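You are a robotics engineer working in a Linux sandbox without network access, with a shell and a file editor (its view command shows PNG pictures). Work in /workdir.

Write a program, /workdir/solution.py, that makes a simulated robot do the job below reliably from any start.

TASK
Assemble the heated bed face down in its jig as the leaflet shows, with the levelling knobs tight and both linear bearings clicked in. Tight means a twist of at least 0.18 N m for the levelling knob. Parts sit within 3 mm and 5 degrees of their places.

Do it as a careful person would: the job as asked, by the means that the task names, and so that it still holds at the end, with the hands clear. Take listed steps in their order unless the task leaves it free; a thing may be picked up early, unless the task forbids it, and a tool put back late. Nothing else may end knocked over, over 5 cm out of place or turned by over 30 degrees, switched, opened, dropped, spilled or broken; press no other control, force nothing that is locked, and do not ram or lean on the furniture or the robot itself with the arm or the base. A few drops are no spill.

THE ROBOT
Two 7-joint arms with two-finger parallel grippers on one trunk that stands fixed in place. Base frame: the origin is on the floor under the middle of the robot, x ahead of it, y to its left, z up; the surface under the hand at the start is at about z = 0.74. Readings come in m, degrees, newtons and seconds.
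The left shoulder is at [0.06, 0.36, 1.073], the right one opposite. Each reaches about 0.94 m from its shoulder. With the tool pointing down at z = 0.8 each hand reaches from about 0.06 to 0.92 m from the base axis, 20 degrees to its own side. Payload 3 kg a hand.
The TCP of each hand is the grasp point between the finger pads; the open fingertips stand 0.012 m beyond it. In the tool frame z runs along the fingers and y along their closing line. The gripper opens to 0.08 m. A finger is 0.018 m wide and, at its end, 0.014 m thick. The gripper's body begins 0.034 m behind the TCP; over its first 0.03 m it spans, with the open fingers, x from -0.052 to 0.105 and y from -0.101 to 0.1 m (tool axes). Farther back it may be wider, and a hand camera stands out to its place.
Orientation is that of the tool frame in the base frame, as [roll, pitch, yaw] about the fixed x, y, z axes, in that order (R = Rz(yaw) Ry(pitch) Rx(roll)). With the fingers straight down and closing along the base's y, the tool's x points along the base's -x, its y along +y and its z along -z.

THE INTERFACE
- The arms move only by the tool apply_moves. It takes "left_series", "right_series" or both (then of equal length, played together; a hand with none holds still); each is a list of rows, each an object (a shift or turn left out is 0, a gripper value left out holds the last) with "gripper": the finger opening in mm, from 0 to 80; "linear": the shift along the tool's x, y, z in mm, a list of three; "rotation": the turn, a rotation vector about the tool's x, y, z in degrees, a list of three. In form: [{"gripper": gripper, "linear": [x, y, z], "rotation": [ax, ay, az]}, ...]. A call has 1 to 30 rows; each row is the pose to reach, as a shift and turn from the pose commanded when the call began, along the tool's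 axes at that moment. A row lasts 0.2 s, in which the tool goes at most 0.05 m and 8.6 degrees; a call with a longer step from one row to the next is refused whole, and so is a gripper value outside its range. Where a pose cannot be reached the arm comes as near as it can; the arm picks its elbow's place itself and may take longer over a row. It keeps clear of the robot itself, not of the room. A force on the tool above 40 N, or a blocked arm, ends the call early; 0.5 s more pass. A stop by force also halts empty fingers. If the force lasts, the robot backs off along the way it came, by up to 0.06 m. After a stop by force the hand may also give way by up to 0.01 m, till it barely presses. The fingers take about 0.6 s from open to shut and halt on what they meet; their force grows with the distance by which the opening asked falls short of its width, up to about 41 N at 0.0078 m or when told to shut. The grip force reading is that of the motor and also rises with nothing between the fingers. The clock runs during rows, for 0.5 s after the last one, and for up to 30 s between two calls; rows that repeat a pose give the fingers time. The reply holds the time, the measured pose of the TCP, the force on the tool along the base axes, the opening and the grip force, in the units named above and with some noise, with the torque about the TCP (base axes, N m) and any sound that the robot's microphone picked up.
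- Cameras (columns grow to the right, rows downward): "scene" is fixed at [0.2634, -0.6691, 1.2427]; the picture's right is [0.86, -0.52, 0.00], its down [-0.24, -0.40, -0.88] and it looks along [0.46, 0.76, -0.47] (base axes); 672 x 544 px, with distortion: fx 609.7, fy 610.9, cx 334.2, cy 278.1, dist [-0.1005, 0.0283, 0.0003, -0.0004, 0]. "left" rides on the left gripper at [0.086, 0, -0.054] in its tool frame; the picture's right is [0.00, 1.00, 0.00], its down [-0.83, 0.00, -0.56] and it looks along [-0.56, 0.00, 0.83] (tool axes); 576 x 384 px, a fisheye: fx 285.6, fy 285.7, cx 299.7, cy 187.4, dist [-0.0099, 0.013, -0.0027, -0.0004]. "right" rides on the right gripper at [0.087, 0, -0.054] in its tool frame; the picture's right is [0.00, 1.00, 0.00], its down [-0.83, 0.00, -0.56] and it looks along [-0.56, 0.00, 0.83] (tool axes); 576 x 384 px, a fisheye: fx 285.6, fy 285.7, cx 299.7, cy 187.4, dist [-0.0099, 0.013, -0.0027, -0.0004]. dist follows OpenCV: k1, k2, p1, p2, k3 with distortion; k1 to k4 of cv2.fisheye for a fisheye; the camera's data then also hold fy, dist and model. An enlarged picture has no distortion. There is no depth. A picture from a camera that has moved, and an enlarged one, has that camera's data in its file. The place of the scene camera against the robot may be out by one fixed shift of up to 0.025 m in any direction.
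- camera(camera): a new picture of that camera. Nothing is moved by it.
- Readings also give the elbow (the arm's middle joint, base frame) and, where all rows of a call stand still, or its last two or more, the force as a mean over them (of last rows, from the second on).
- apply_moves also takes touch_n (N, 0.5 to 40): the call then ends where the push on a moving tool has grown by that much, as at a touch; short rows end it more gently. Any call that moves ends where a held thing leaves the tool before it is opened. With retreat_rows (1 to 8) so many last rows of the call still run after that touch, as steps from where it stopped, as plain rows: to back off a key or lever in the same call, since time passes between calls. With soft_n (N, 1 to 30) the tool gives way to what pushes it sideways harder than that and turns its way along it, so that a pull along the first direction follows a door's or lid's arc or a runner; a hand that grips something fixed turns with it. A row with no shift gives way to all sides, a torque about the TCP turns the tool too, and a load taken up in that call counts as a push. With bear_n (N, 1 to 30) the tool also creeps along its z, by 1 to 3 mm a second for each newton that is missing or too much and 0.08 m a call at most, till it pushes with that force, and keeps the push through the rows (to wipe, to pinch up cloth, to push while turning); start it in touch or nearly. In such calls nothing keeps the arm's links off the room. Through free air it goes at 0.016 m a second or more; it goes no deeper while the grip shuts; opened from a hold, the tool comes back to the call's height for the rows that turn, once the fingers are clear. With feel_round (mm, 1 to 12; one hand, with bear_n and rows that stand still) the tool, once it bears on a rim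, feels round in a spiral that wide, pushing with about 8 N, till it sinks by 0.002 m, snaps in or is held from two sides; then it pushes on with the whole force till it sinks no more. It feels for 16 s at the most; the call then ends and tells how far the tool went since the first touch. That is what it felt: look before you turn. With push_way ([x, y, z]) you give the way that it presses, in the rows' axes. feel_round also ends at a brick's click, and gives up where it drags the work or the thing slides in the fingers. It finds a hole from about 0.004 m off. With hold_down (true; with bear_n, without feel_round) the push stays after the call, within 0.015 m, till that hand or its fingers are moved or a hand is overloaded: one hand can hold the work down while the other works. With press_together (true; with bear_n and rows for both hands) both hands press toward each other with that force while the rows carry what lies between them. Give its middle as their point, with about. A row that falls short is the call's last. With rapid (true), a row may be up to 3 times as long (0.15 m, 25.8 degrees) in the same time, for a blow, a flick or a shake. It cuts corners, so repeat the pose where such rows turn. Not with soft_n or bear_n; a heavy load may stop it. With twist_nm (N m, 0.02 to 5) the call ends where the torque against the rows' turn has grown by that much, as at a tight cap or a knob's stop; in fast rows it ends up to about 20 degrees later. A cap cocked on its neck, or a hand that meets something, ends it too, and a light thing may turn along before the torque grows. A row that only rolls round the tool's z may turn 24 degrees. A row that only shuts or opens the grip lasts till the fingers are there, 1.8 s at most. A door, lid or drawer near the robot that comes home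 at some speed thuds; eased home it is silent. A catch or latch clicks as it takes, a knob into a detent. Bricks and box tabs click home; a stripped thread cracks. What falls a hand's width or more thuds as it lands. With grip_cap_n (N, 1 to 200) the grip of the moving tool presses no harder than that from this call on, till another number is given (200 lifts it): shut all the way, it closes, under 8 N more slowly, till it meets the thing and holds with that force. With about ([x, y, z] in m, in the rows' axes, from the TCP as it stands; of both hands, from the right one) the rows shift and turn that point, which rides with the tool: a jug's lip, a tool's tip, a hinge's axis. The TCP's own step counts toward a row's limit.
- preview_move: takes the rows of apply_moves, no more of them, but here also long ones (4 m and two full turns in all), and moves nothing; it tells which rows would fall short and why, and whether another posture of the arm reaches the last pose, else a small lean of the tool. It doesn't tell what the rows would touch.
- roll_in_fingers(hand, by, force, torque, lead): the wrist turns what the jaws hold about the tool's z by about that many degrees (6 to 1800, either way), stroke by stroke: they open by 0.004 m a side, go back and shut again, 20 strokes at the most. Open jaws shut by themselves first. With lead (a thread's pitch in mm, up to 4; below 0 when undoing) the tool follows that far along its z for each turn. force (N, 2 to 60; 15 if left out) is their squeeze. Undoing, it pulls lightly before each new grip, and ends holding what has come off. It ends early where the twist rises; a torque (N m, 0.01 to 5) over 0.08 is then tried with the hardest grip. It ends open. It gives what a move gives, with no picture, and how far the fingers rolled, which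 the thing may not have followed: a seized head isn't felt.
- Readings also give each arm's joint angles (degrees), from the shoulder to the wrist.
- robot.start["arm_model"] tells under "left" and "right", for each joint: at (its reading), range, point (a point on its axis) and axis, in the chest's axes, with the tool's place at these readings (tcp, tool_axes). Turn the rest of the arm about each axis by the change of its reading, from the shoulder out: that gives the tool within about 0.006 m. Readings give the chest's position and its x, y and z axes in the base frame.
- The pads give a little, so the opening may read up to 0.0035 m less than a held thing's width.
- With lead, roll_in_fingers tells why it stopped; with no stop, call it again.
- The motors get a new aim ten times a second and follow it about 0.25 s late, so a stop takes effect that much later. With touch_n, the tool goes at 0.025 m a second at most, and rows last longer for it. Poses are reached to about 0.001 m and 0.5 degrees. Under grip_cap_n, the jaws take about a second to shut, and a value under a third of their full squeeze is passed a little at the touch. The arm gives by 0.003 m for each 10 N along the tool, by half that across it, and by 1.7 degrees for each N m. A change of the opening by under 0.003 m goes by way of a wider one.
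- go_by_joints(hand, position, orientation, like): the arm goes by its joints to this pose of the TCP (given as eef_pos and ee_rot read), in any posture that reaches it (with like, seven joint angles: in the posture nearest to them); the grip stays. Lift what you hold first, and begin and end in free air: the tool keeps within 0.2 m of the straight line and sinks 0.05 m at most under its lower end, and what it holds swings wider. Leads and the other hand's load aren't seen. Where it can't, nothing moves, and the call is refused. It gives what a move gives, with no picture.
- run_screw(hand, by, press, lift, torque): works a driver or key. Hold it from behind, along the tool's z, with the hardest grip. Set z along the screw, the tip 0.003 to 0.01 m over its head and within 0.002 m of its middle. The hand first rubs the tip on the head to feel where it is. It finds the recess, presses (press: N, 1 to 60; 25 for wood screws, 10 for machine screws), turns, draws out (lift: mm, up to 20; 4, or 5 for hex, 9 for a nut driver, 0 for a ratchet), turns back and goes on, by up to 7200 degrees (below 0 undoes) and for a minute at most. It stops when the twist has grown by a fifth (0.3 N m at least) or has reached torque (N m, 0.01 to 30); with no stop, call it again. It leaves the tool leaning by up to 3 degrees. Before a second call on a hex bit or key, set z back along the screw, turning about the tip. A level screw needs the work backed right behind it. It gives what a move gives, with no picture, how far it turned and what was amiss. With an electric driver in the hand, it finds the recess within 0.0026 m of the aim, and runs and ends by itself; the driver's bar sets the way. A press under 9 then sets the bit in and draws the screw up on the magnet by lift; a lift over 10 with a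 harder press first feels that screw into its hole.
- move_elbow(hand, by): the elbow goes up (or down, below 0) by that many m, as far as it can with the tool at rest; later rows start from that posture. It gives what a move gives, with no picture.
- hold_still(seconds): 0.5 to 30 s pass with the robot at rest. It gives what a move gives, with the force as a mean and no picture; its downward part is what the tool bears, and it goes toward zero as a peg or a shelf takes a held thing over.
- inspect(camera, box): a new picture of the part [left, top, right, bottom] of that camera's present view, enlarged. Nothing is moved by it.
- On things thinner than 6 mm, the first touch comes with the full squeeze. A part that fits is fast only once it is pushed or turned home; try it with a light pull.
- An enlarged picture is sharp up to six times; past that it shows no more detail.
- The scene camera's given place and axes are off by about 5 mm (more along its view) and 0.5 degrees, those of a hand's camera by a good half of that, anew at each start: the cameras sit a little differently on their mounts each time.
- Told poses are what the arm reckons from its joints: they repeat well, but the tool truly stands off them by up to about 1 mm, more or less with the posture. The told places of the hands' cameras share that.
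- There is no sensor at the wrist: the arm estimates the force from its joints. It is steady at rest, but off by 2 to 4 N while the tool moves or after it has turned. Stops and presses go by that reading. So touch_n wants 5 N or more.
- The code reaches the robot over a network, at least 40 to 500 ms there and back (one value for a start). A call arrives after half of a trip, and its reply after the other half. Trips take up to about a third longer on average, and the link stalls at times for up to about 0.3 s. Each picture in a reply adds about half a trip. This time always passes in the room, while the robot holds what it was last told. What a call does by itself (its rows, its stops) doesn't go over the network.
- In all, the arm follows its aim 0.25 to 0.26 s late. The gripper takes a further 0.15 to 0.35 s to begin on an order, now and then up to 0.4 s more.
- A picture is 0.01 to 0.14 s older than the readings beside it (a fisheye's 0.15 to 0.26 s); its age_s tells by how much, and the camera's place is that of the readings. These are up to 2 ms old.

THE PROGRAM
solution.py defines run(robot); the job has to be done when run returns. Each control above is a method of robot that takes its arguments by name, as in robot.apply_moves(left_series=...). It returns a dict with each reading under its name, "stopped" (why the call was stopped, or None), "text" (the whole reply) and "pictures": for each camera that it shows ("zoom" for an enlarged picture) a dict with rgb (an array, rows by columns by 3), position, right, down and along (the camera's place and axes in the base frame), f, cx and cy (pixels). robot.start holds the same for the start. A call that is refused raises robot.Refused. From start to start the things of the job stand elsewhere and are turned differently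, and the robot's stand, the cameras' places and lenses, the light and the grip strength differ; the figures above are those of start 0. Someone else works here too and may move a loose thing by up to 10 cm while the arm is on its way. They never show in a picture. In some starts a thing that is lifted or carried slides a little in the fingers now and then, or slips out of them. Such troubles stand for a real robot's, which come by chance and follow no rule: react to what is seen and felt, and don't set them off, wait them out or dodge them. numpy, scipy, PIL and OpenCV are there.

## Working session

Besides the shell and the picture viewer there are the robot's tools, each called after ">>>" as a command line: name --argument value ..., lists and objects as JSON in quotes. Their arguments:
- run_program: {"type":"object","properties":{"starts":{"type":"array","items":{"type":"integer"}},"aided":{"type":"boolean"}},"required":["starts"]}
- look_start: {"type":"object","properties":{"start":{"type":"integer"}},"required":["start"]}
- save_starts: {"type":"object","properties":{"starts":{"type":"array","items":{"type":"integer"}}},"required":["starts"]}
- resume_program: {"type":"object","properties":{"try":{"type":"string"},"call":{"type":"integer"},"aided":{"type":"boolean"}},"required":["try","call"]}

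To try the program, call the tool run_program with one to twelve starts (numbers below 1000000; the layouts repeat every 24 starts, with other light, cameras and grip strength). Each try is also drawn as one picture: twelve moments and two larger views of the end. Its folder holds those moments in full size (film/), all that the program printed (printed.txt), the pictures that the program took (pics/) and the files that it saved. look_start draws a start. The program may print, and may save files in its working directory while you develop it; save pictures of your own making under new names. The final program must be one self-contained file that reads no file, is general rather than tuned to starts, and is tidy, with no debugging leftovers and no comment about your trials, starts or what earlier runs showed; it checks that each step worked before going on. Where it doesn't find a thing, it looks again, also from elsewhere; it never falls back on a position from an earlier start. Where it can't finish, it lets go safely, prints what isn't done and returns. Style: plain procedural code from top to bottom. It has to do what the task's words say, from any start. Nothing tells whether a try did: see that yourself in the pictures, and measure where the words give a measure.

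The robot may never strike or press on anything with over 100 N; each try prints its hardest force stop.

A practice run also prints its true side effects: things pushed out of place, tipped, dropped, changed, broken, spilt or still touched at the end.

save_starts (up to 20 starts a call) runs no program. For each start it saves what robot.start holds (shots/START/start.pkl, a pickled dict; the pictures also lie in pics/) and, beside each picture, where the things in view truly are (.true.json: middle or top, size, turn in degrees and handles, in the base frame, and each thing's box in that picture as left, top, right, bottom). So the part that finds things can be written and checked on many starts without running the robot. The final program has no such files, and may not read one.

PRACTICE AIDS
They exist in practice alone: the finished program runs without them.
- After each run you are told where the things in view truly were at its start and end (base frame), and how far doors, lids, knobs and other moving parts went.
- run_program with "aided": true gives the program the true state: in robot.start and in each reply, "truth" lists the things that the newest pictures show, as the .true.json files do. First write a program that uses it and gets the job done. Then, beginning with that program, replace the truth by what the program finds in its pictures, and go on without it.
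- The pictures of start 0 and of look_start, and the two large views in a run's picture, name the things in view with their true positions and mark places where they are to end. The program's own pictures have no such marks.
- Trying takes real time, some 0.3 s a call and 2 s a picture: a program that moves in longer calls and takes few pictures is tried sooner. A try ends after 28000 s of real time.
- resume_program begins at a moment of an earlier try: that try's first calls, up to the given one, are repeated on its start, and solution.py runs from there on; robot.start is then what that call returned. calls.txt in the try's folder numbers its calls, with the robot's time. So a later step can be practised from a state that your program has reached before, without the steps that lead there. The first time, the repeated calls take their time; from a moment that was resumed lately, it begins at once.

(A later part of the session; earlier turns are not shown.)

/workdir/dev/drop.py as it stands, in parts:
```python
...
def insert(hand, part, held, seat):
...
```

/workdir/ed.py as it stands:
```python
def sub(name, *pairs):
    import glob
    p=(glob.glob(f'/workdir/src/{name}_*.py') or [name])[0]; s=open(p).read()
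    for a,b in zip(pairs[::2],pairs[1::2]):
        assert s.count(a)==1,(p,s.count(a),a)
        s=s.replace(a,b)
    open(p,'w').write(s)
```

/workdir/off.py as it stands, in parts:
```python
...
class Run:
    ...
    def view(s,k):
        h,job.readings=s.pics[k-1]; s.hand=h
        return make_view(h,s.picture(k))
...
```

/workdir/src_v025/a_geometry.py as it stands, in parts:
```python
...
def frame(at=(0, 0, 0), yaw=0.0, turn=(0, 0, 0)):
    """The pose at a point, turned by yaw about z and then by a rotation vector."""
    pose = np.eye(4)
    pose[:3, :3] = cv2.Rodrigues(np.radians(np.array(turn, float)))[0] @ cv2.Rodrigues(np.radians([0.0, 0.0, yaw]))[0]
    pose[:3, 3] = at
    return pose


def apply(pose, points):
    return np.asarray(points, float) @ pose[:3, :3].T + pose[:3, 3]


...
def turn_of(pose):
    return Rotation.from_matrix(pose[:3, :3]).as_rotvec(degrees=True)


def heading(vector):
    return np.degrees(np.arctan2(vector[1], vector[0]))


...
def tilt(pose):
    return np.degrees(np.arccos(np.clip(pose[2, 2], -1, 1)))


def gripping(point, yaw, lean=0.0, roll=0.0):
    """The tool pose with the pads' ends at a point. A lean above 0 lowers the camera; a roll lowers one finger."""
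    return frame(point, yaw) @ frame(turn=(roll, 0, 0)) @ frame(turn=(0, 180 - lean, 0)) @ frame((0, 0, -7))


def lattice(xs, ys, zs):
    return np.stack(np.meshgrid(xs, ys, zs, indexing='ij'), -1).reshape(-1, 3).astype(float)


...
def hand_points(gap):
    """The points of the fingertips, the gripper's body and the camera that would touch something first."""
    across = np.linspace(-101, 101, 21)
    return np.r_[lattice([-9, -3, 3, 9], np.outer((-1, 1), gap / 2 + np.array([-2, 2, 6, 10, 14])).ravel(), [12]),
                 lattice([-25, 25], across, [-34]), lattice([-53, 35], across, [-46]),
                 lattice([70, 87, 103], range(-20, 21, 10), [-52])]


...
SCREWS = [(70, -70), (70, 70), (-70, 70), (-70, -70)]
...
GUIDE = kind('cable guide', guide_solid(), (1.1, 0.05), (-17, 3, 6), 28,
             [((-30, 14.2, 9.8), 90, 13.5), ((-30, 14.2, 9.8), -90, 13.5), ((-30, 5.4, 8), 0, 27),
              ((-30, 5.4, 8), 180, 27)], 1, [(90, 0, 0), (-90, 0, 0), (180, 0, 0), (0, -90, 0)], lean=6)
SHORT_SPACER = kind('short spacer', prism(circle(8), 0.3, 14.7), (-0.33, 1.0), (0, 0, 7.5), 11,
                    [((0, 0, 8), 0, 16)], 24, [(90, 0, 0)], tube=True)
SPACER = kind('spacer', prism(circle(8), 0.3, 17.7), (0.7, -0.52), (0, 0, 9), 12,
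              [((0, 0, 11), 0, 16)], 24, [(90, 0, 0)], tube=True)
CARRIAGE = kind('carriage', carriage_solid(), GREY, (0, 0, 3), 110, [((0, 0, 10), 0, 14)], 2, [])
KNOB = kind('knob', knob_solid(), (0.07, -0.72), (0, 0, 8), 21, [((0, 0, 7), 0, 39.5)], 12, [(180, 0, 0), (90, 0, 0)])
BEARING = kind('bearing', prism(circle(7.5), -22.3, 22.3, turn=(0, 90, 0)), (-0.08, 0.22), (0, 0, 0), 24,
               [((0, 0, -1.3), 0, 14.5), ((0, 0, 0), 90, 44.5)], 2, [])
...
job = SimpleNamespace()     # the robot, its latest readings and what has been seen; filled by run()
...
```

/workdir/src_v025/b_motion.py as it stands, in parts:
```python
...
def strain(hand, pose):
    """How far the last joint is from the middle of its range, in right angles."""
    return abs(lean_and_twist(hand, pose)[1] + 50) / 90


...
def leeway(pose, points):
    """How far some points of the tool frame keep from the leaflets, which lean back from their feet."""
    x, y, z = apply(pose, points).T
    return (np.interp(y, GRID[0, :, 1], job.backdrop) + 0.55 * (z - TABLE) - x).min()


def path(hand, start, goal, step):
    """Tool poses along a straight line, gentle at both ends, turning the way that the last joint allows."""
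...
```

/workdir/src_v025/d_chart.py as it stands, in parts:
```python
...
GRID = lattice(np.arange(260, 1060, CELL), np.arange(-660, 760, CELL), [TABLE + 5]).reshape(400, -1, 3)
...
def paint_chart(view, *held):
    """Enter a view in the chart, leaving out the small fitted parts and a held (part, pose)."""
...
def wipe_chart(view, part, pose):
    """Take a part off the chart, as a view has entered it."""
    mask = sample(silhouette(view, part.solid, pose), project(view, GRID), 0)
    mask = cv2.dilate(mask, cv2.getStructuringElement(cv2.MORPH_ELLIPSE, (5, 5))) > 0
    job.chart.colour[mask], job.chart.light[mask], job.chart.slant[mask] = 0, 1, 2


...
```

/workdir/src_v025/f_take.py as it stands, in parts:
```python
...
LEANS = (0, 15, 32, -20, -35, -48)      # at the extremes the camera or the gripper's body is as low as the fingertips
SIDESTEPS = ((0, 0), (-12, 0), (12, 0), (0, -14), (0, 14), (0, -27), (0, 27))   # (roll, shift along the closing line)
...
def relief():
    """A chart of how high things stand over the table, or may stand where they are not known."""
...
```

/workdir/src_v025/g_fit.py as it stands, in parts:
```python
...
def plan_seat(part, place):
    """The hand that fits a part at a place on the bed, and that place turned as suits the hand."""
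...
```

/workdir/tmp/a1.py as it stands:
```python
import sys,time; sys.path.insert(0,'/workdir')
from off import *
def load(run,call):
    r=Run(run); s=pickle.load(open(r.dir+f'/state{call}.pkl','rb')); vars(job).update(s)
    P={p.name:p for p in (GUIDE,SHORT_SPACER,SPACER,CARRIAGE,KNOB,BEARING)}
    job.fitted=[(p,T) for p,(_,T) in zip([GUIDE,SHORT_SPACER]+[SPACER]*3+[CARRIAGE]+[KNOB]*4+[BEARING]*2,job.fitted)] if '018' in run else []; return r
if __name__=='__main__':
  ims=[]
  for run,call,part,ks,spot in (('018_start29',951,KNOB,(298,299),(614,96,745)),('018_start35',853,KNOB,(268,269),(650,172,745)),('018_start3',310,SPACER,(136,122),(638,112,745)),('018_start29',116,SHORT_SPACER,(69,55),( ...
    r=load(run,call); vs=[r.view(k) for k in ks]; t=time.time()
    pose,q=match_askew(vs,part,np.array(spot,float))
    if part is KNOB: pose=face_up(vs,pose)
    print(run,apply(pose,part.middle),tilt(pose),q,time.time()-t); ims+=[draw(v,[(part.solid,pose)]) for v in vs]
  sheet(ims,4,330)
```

```bash
cd /workdir && awk '/== call 110/,/== call 261/' runs/026_start86/trace.txt | sed -n '/#144/,/#152/p' | cut -c1-250;  awk '/== call 261/,0' runs/026_start86/trace.txt | grep -E 'plan_grip|/3[0-9] ' | sed 's/, (.*) ->/ ->/' | cut -c1-200; cd runs/026_start86; python3 -c "
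import cv2,glob,numpy as np
ims=[cv2.resize(cv2.imread(glob.glob(f'fit{k:03d}*')[0]),(400,400)) for k in (55,56,57,58,59,60)]
cv2.imwrite('/workdir/tmp/m.png',np.vstack([np.hstack(ims[:3]),np.hstack(ims[3:])]))"
```

```text
#144 218 l fly<pick<take [ 499.1 -181.7  779.7] F=[ 0 -1  4] Tz=0.16 g=25.6/0 q=30,-36 
#145 220 l creep<pick<take [ 499.6 -180.9  757.6] F=[ 1 -3 -1] Tz=-0.24 g=25.6/0 q=29,-35 
#146 222 l pick<take<bring [ 499.5 -180.8  757.7] F=[ 1 -3 -1] Tz=-0.11 g=15.2/34 q=29,-35 
#147 224 l fly<pick<take [ 499.  -181.5  811.8] F=[ 1 -2 -2] Tz=-0.09 g=15.2/34 q=32,-36 
  > pick(left, spacer, pose=[ 499.9 -181.2  757.5]y75t180 held=[-0. -0. 18.]y-180t180 opening=26 ready=True) -> True
#148 226 l fly<cross<travel [576.8 177.3 811.9] F=[-1  0 -5] Tz=-0.09 g=0.0/27 q=24,-28 !! stopped in row 11 (left hand): the held thing left the tool
  > insert(left, spacer, [-0. -0. 18.]y-180t180, [584.7 210.5 742.6]y-60t0) -> False
#149 228 l let_go<bring<fit_part [576.2 174.  812.3] F=[-1 -1 -3] Tz=-0.09 g=4.0/0 q=24,-28 
#150 230 l fly<let_go<bring [575.4 174.3 866.9] F=[ 0 -1 -3] Tz=-0.11 g=4.0/0 q=29,-33 
#151 232 l let_go<bring<fit_part [575.4 174.3 866.7] F=[ 1  0 -3] Tz=-0.02 g=80.0/0 q=29,-32 
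  > bring(left, spacer, [584.7 210.5 742.6]y-60t0) -> False
#152 233 l fly<cross<travel [584.7 209.9 815.6] F=[0 0 0] Tz=-0.2 g=80.0/0 q=23,-29 
  > plan_grip(left, left, spacer, [572.1  71.6 751.1]y30t90 -> pose=[561.6  61.8 759.5]y120t148 held=[-8.  0. 15.]y-180t122 opening=54 ready=False
#275 434 l pick<take<bring [574.5  70.  761.4] F=[30 11 -1] Tz=0.19 g=19.5/34 q=27,-30 
  > plan_grip(left, left, spacer, [571.   71.4 751. ]y30t90 -> pose=[567.   50.3 759.2]y120t132 held=[ 4.7  0.  17.5]y180t138 opening=54 ready=False
#289 459 l pick<take<bring [581.  59. 762.] F=[34 15 -1] Tz=-0.26 g=19.4/34 q=9,-15 
  > plan_grip(left, left, spacer, [570.1  72.3 751. ]y33t90 -> pose=[549.2  54.9 759.5]y123t148 held=[-8. -0. 15.]y-180t122 opening=80 ready=False
  > plan_grip(left, left, spacer, [570.8  71.8 751. ]y33t90 -> pose=[557.1  43.4 759.2]y123t132 held=[ 4.7  0.  17.5]y-180t138 opening=80 ready=False
#336 534 l pick<take<bring [571.5  52.4 758.9] F=[35 15 -3] Tz=-0.38 g=44.0/34 q=9,-15 
  > plan_grip(left, left, spacer, [570.6  72.  751. ]y33t90 -> pose=[560.7  61.6 759.5]y123t148 held=[-8. -0. 15.]y-180t122 opening=54 ready=False
#374 596 l pick<take<bring [573.2  71.  760.3] F=[26 12 -2] Tz=0.11 g=19.5/34 q=17,-9 
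  > plan_grip(left, left, spacer, [569.9  72.5 751. ]y34t90 -> pose=[562.1  58.9 758. ]y124t180 held=[-11.   0.   7.]y-178t90 opening=54 ready=False
#388 620 l pick<take<bring [576.   67.6 758.2] F=[30 11 -4] Tz=-0.06 g=19.5/34 q=24,-4 
  > plan_grip(left, left, spacer, [569.   72.4 753.1]y35t95 -> pose=[548.5  54.7 760.9]y124t148 held=[-7.4  0.2 15.8]y-165t127 opening=80 ready=False
  > plan_grip(left, left, spacer, [568.8  72.5 753.2]y34t95 -> pose=[550.4  51.5 759.6]y124t180 held=[-11.   -0.1   7.9]y121t95 opening=80 ready=False
  > plan_grip(left, left, spacer, [569.3  73.  751. ]y35t90 -> pose=[567.   51.7 759.3]y125t132 held=[ 4.7 -0.  17.5]y180t138 opening=54 ready=False
#467 746 l pick<take<bring [580.2  61.2 761.7] F=[28 14 -1] Tz=-0.17 g=19.5/34 q=19,-9 
  > plan_grip(left, left, spacer, [569.2  73.4 751. ]y36t90 -> pose=[565.8  54.3 758.9]y126t160 held=[ 9.9  0.  12. ]y-180t110 opening=54 ready=False
#481 770 l pick<take<bring [568.   54.7 758.9] F=[4 5 0] Tz=-0.31 g=48.2/35 q=26,-2 
  > plan_grip(left, left, spacer, [569.3  72.8 751. ]y36t90 -> pose=[556.9  43.9 759.2]y126t132 held=[ 4.7  0.  17.5]y-180t138 opening=80 ready=False
#521 838 l pick<take<bring [570.3  52.1 757.3] F=[30 16 -4] Tz=-0.4 g=47.0/34 q=27,-6 
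  > plan_grip(left, left, spacer, [568.5  72.1 751. ]y35t90 -> pose=[554.3  45.5 758.9]y125t160 held=[ 9.9  0.  12. ]y-180t110 opening=80 ready=False
  > plan_grip(left, left, spacer, [568.5  72.4 752.6]y37t96 -> pose=[561.4  58.4 758.9]y127t180 held=[-10.9  -0.    8.1]y168t96 opening=54 ready=False
#566 907 l pick<take<bring [574.9  68.6 759.4] F=[30 14 -1] Tz=0.14 g=19.5/34 q=40,9 
  > plan_grip(left, left, spacer, [568.8  72.5 751.1]y35t90 -> pose=[559.3  61.8 759.5]y125t148 held=[-8.  0. 15.]y180t122 opening=54 ready=False
#580 931 l pick<take<bring [571.8  72.6 760.5] F=[29 15 -2] Tz=0.23 g=19.0/34 q=-4,25 
```

View /workdir/tmp/m.png

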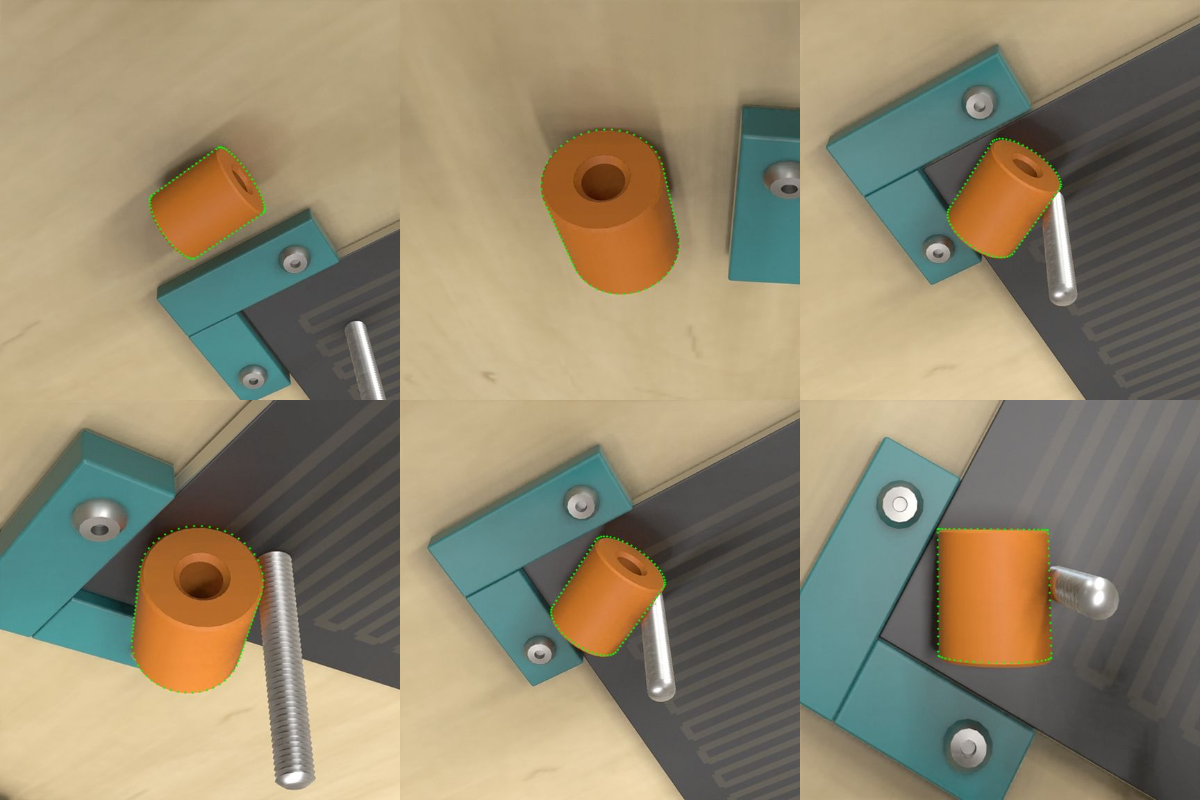

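```bash
cd /workdir && grep -n "grips\b\|grips\[" src/*.py; cat dev/drop.py; cat > tmp/c3.py <<'E'
import sys; sys.path.insert(0,'/workdir/tmp')
from a1 import *
for run,call,k in (('026_start90',261,0),('026_start90',518,1),('025_start75',188,0),('025_start75',337,1),('025_start81',230,0)):
    load(run,call)
    hand,place=plan_seat(KNOB,frame((*SCREWS[k],24))); seat=job.bed@place
    print(run,hand,'foot',np.interp(seat[1,3],GRID[0,:,1],job.backdrop)-job.bed[0,3])
    print(' '.join(f'{a}:{leeway(seat@KNOB.hold@frame(yaw=a),hand_points(50)):.0f}/{strain(hand,seat@KNOB.hold@frame(yaw=a)):.1f}' for a in range(-120,121,15)))
E
python3 tmp/c3.py
```

```text
src/a_geometry.py:190:def kind(name, solid, colour, middle, radius, grips, spins, rests, lean=0.0, tube=False):
src/a_geometry.py:193:    grips lists (point, yaw, width) in the part's frame; it is fitted with the first one, at the given lean.
src/a_geometry.py:200:                           grips=grips, hold=gripping(*grips[0][:2], lean), twins=twins, rests=[(0, 0, 0)] + rests,
src/f_take.py:43:    for twin, (point, yaw, width), lean, (roll, shift) in product(part.twins, part.grips, LEANS, SIDESTEPS):
src/f_take.py:46:        ready = (hand, (point, yaw, width), lean, roll, shift) == (fitter, part.grips[0], 0, 0, 0) and tilt(lying) < 8
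src/g_fit.py:148:    play(hand, [part.grips[0][2] + 8])

# inject one drop per chosen part near its seat
_insert = insert
def insert(hand, part, held, seat):
    if not hasattr(_D, 'rng'):
        _D.rng = np.random.default_rng(int(job.wood['left'].sum() * 7 + job.bed[1, 3]) + _SEED); _D.dropped = set()
    k = len(job.fitted)
    if k == 5 and _D.rng.random() < .5: _D.dropped.add(k)
    if k not in _D.dropped and k in _DROPS:
        _D.dropped.add(k)
        rng = _D.rng
        goal = cruising(seat @ inv(held)); d = (tool(hand) - goal)[:3, 3] * (1, 1, 0)
        back = 0 if rng.random() < .3 else rng.uniform(15, 110)
        way = d / norm(d)
        if not travel(hand, frame(way * (back + 45 * (back > 0))) @ goal, apply(held, part.solid.edges[::20, 0])): return False
        step = inv(job.aim[hand])[:3, :3] @ (-way * 20 * (back > 0))
        send('apply_moves', **{hand + '_series': [dict(linear=(step * (i + 1)).tolist(), gripper=gap(hand) + 20) for i in range(4)]})
        job.aim[hand] = tool(hand); send('hold_still', seconds=1.0)
        nm = part.name.split()[-1]
        say('  DROP', part.name, round(back), [(t['centre'], t['yaw'], t['tilt']) for t in job.readings.get('truth', []) if nm in t['name']])
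        return False
    return _insert(hand, part, held, seat)
_fp = fit_part
def fit_part(part, place):
    try: _fp(part, place)
    except Unfinished as e:
        say('  FAIL', part.name, e); print('FAIL', len(job.fitted), part.name, e)
        if part is CARRIAGE: raise
        for hand in SIDE: put_down(hand)
        job.fitted.append((part, job.bed @ place))
_SEED = 0
_DROPS = (0, 1, 2, 4, 5, 6, 9, 10, 11)
026_start90 left foot 126.85836260796054
-120:-2/1.9 -105:-8/2.0 -90:-5/1.8 -75:-8/1.6 -60:-11/1.5 -45:-8/1.3 -30:3/1.1 -15:22/1.0 0:46/0.8 15:32/0.6 30:11/0.5 45:-4/0.3 60:-11/0.1 75:-9/0.0 90:-5/0.2 105:-8/0.4 120:-5/0.5
026_start90 left foot 136.89053988836224
-120:8/2.0 -105:2/1.9 -90:3/1.7 -75:1/1.5 -60:-1/1.4 -45:0/1.2 -30:13/1.0 -15:30/0.9 0:52/0.7 15:39/0.5 30:20/0.4 45:6/0.2 60:-1/0.0 75:-0/0.1 90:3/0.3 105:2/0.5 120:4/0.6
025_start75 left foot 129.43765615362543
-120:-3/1.9 -105:-5/1.9 -90:-4/1.8 -75:-7/1.6 -60:-8/1.4 -45:-1/1.3 -30:12/1.1 -15:33/0.9 0:49/0.8 15:24/0.6 30:7/0.4 45:-5/0.3 60:-8/0.1 75:-5/0.1 90:-4/0.2 105:-5/0.4 120:1/0.6
025_start75 left foot 123.24471554269053
-120:-7/2.0 -105:-11/1.8 -90:-9/1.6 -75:-12/1.5 -60:-15/1.3 -45:-8/1.1 -30:5/1.0 -15:26/0.8 0:46/0.6 15:32/0.5 30:13/0.3 45:-10/0.1 60:-15/0.0 75:-12/0.2 90:-9/0.4 105:-11/0.5 120:-6/0.7
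025_start81 left foot 161.40642829880153
-120:24/1.4 -105:31/1.2 -90:44/1.0 -75:65/0.9 -60:80/0.7 -45:56/0.5 -30:39/0.4 -15:27/0.2 0:24/0.0 15:27/0.1 30:29/0.3 45:27/0.5 60:33/0.6 75:44/0.8 90:40/1.0 105:36/1.1 120:38/1.3
```

```bash
cd /workdir && cat > tmp/e.py <<'E'
from ed import sub
sub('a',
"""    grips lists (point, yaw, width) in the part's frame; it is fitted with the first one, at the given lean.
""","""    grips lists (point, closing line, width) in the part's frame; it is fitted with the first one, at the given lean.
""",
"""    return SimpleNamespace(name=name, solid=solid, colour=colour, middle=np.array(middle, float), radius=radius,
                           grips=grips, hold=gripping(*grips[0][:2], lean), twins=twins, rests=[(0, 0, 0)] + rests,
                           tube=tube)
""","""    point, line, width = grips[0]
    return SimpleNamespace(name=name, solid=solid, colour=colour, middle=np.array(middle, float), radius=radius,
                           grips=grips, hold=gripping(point, heading(line) - 90, lean), width=width, twins=twins,
                           rests=[(0, 0, 0)] + rests, tube=tube)
""",
"""             [((-30, 14.2, 9.8), 90, 13.5), ((-30, 14.2, 9.8), -90, 13.5), ((-30, 5.4, 8), 0, 27),
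              ((-30, 5.4, 8), 180, 27)], 1, [(90, 0, 0), (-90, 0, 0), (180, 0, 0), (0, -90, 0)], lean=6)
""","""             [((-30, 14.2, 9.8), (-1, 0, 0), 13.5), ((-30, 14.2, 9.8), (1, 0, 0), 13.5),
              ((-30, 5.4, 8), (0, 1, 0), 27), ((-30, 5.4, 8), (0, -1, 0), 27)],
             1, [(90, 0, 0), (-90, 0, 0), (180, 0, 0), (0, -90, 0)], lean=6)
""",
"[((0, 0, 8), 0, 16)], 24,","[((0, 0, 8), (0, 1, 0), 16), ((0, 0, 7.5), (0, 0, 1), 15)], 24,",
"[((0, 0, 11), 0, 16)], 24,","[((0, 0, 11), (0, 1, 0), 16), ((0, 0, 9), (0, 0, 1), 18)], 24,",
"[((0, 0, 10), 0, 14)]","[((0, 0, 10), (0, 1, 0), 14)]",
"(0, 0, 8), 21, [((0, 0, 7), 0, 39.5)], 12,","(0, 0, 8), 21,\n            [((0, 0, 7), (0, 1, 0), 39.5)], 12,",
"[((0, 0, -1.3), 0, 14.5), ((0, 0, 0), 90, 44.5)]","[((0, 0, -1.3), (0, 1, 0), 14.5), ((0, 0, 0), (-1, 0, 0), 44.5)]")
sub('g',"part.grips[0][2] + 8","part.width + 8")
sub('f',
'''def crowding(heights, pose, opening):
    """About how many of the hand's lowest points would be inside something."""
    points = apply(pose, hand_points(opening))
''','''def crowding(heights, pose, opening):
    """About how many of the hand's lowest points, and of those between its fingertips, would be inside something."""
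    between = lattice([-9, -3, 3, 9], np.arange(6 - opening / 2, opening / 2 - 4, 4), [12])
    points = apply(pose, np.r_[hand_points(opening), between])
''',
"""    for twin, (point, yaw, width), lean, (roll, shift) in product(part.twins, part.grips, LEANS, SIDESTEPS):
        lying, opening = pose @ twin, width + 10 + 2 * abs(shift)
        across, contact = (lying @ gripping(point, yaw))[:3, 1], apply(lying, point)
        ready = (hand, (point, yaw, width), lean, roll, shift) == (fitter, part.grips[0], 0, 0, 0) and tilt(lying) < 8
""","""    for twin, (point, line, width), lean, (roll, shift) in product(part.twins, part.grips, LEANS, SIDESTEPS):
        lying, opening = pose @ twin, width + 10 + 2 * abs(shift)
        across, contact = lying[:3, :3] @ line, apply(lying, point)
        if opening > 80 or abs(across[2]) > 0.45:
            continue
        ready = (hand, (point, line, width), lean, roll, shift) == (fitter, part.grips[0], 0, 0, 0) and tilt(lying) < 8
""",
"if opening <= 80 and lift < 8.5 and abs(across[2]) < 0.5 and reachable","if lift < 8.5 and reachable",
"""                    + max(0, 15 - leeway(grip, points)) / 8
                    + 4 * sum(norm((grip - other)[:3] * (20, 20, 20, 1)) < 10 for other in failed))
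""","""                    + max(0, 15 - leeway(grip, points)) / 8 + 4 * sum(resemblance(grip, other) for other in failed))
""",
'''def plan_grip(''','''def resemblance(grip, other):
    """2 for grips that are about the same, 1 for those that close along the same line, and else 0."""
    off = inv(other) @ grip
    in_line = abs(off[1, 1]) > 0.93 and norm(off[:3, 3]) < 40
    return in_line * (2 if norm(off[:3, 3]) + norm(turn_of(off)) / 2 < 10 else 1)


def plan_grip(''')
E
python3 -c "
import sys; sys.path.insert(0,'/workdir'); exec(open('tmp/e.py').read())" && sed -i 's/abs(across\[2\]) > 0.45/abs(across[2]) > 0.499/' src/f_take.py && sed -i 's/abs(across\[2\]) > 0.499/abs(across[2]) >= 0.5/' src/f_take.py && ./build.sh && grep -n "glance\|fit7[0-9] " runs/026_start86/trace.txt | head; cat > tmp/c4.py <<'E'
import sys; sys.path.insert(0,'/workdir/tmp')
from a1 import *
ORDER=[GUIDE,SHORT_SPACER]+[SPACER]*3+[CARRIAGE]+[KNOB]*4+[BEARING]*2
def load2(run,call):
    r=load(run,call); s=pickle.load(open(r.dir+f'/state{call}.pkl','rb')); job.fitted=[(p,T) for p,(_,T) in zip(ORDER,s['fitted'])]; return r
if __name__=='__main__':
 for call,k,at,yaw in ((110,74,(533.4,69.2,748),6),(110,78,(571.2,71,751.1),30)):
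    r=load2('026_start86',call); v=r.view(k); paint_chart(v)
    pose=frame(at,yaw)@frame(turn=(90,0,0)); wipe_chart(v,SPACER,pose); failed=[]
    for i in range(5):
        t=time.time(); g=plan_grip('left','left',SPACER,pose,failed); failed.append(g.pose)
        print(g.pose[:3,3],round(heading(g.pose[:3,1])),round(tilt(g.pose)),g.width,g.opening,crowding(relief(),g.pose,g.opening).round(1),round(time.time()-t,1))
E
python3 tmp/c4.py
```

```text
290:  fit76 pic100 sight_bed<measure_bed at=[655.4 139.5 739.7] d=[ 0.7 -0.5  0.   0.  -0.   0.2] q=0.95
294:  fit77 pic102 refine<measure_loose at=[572.1  71.6 751.1] d=[-0.2  0.2  0.1  0.   0.  -0.1] q=0.90
297:  fit78 pic103 refine<measure_loose at=[581.1  55.6 751.3] d=[ 0.1 -0.4  0.3 -0.  -0.  -0.3] q=0.95
310:  fit79 pic106 refine<measure_loose at=[571.   71.4 751. ] d=[0.3 0.4 0.  0.  0.  0.1] q=0.91
[534.34  60.25 755.  ] 96 180 18 28 0.3 1.5
[533.74  65.93 756.45] 6 148 16 26 15.9 1.7
[534.34  60.25 755.  ] -84 180 18 28 0.3 1.7
[535.09  53.09 756.22] 6 132 16 26 15.8 1.9
[536.72  60.5  755.85] 96 160 18 28 0.3 1.9
[572.85  68.15 759.55] 30 148 16 26 25.4 1.5
[571.87  62.42 765.04] 120 146 18 28 9.8 1.7
[572.82  60.17 765.09] -60 143 18 28 12.3 1.7
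[579.3   56.97 759.32] 30 132 16 26 24.8 1.8
[571.63  62.23 765.09] -60 143 18 28 9.2 2.1
```

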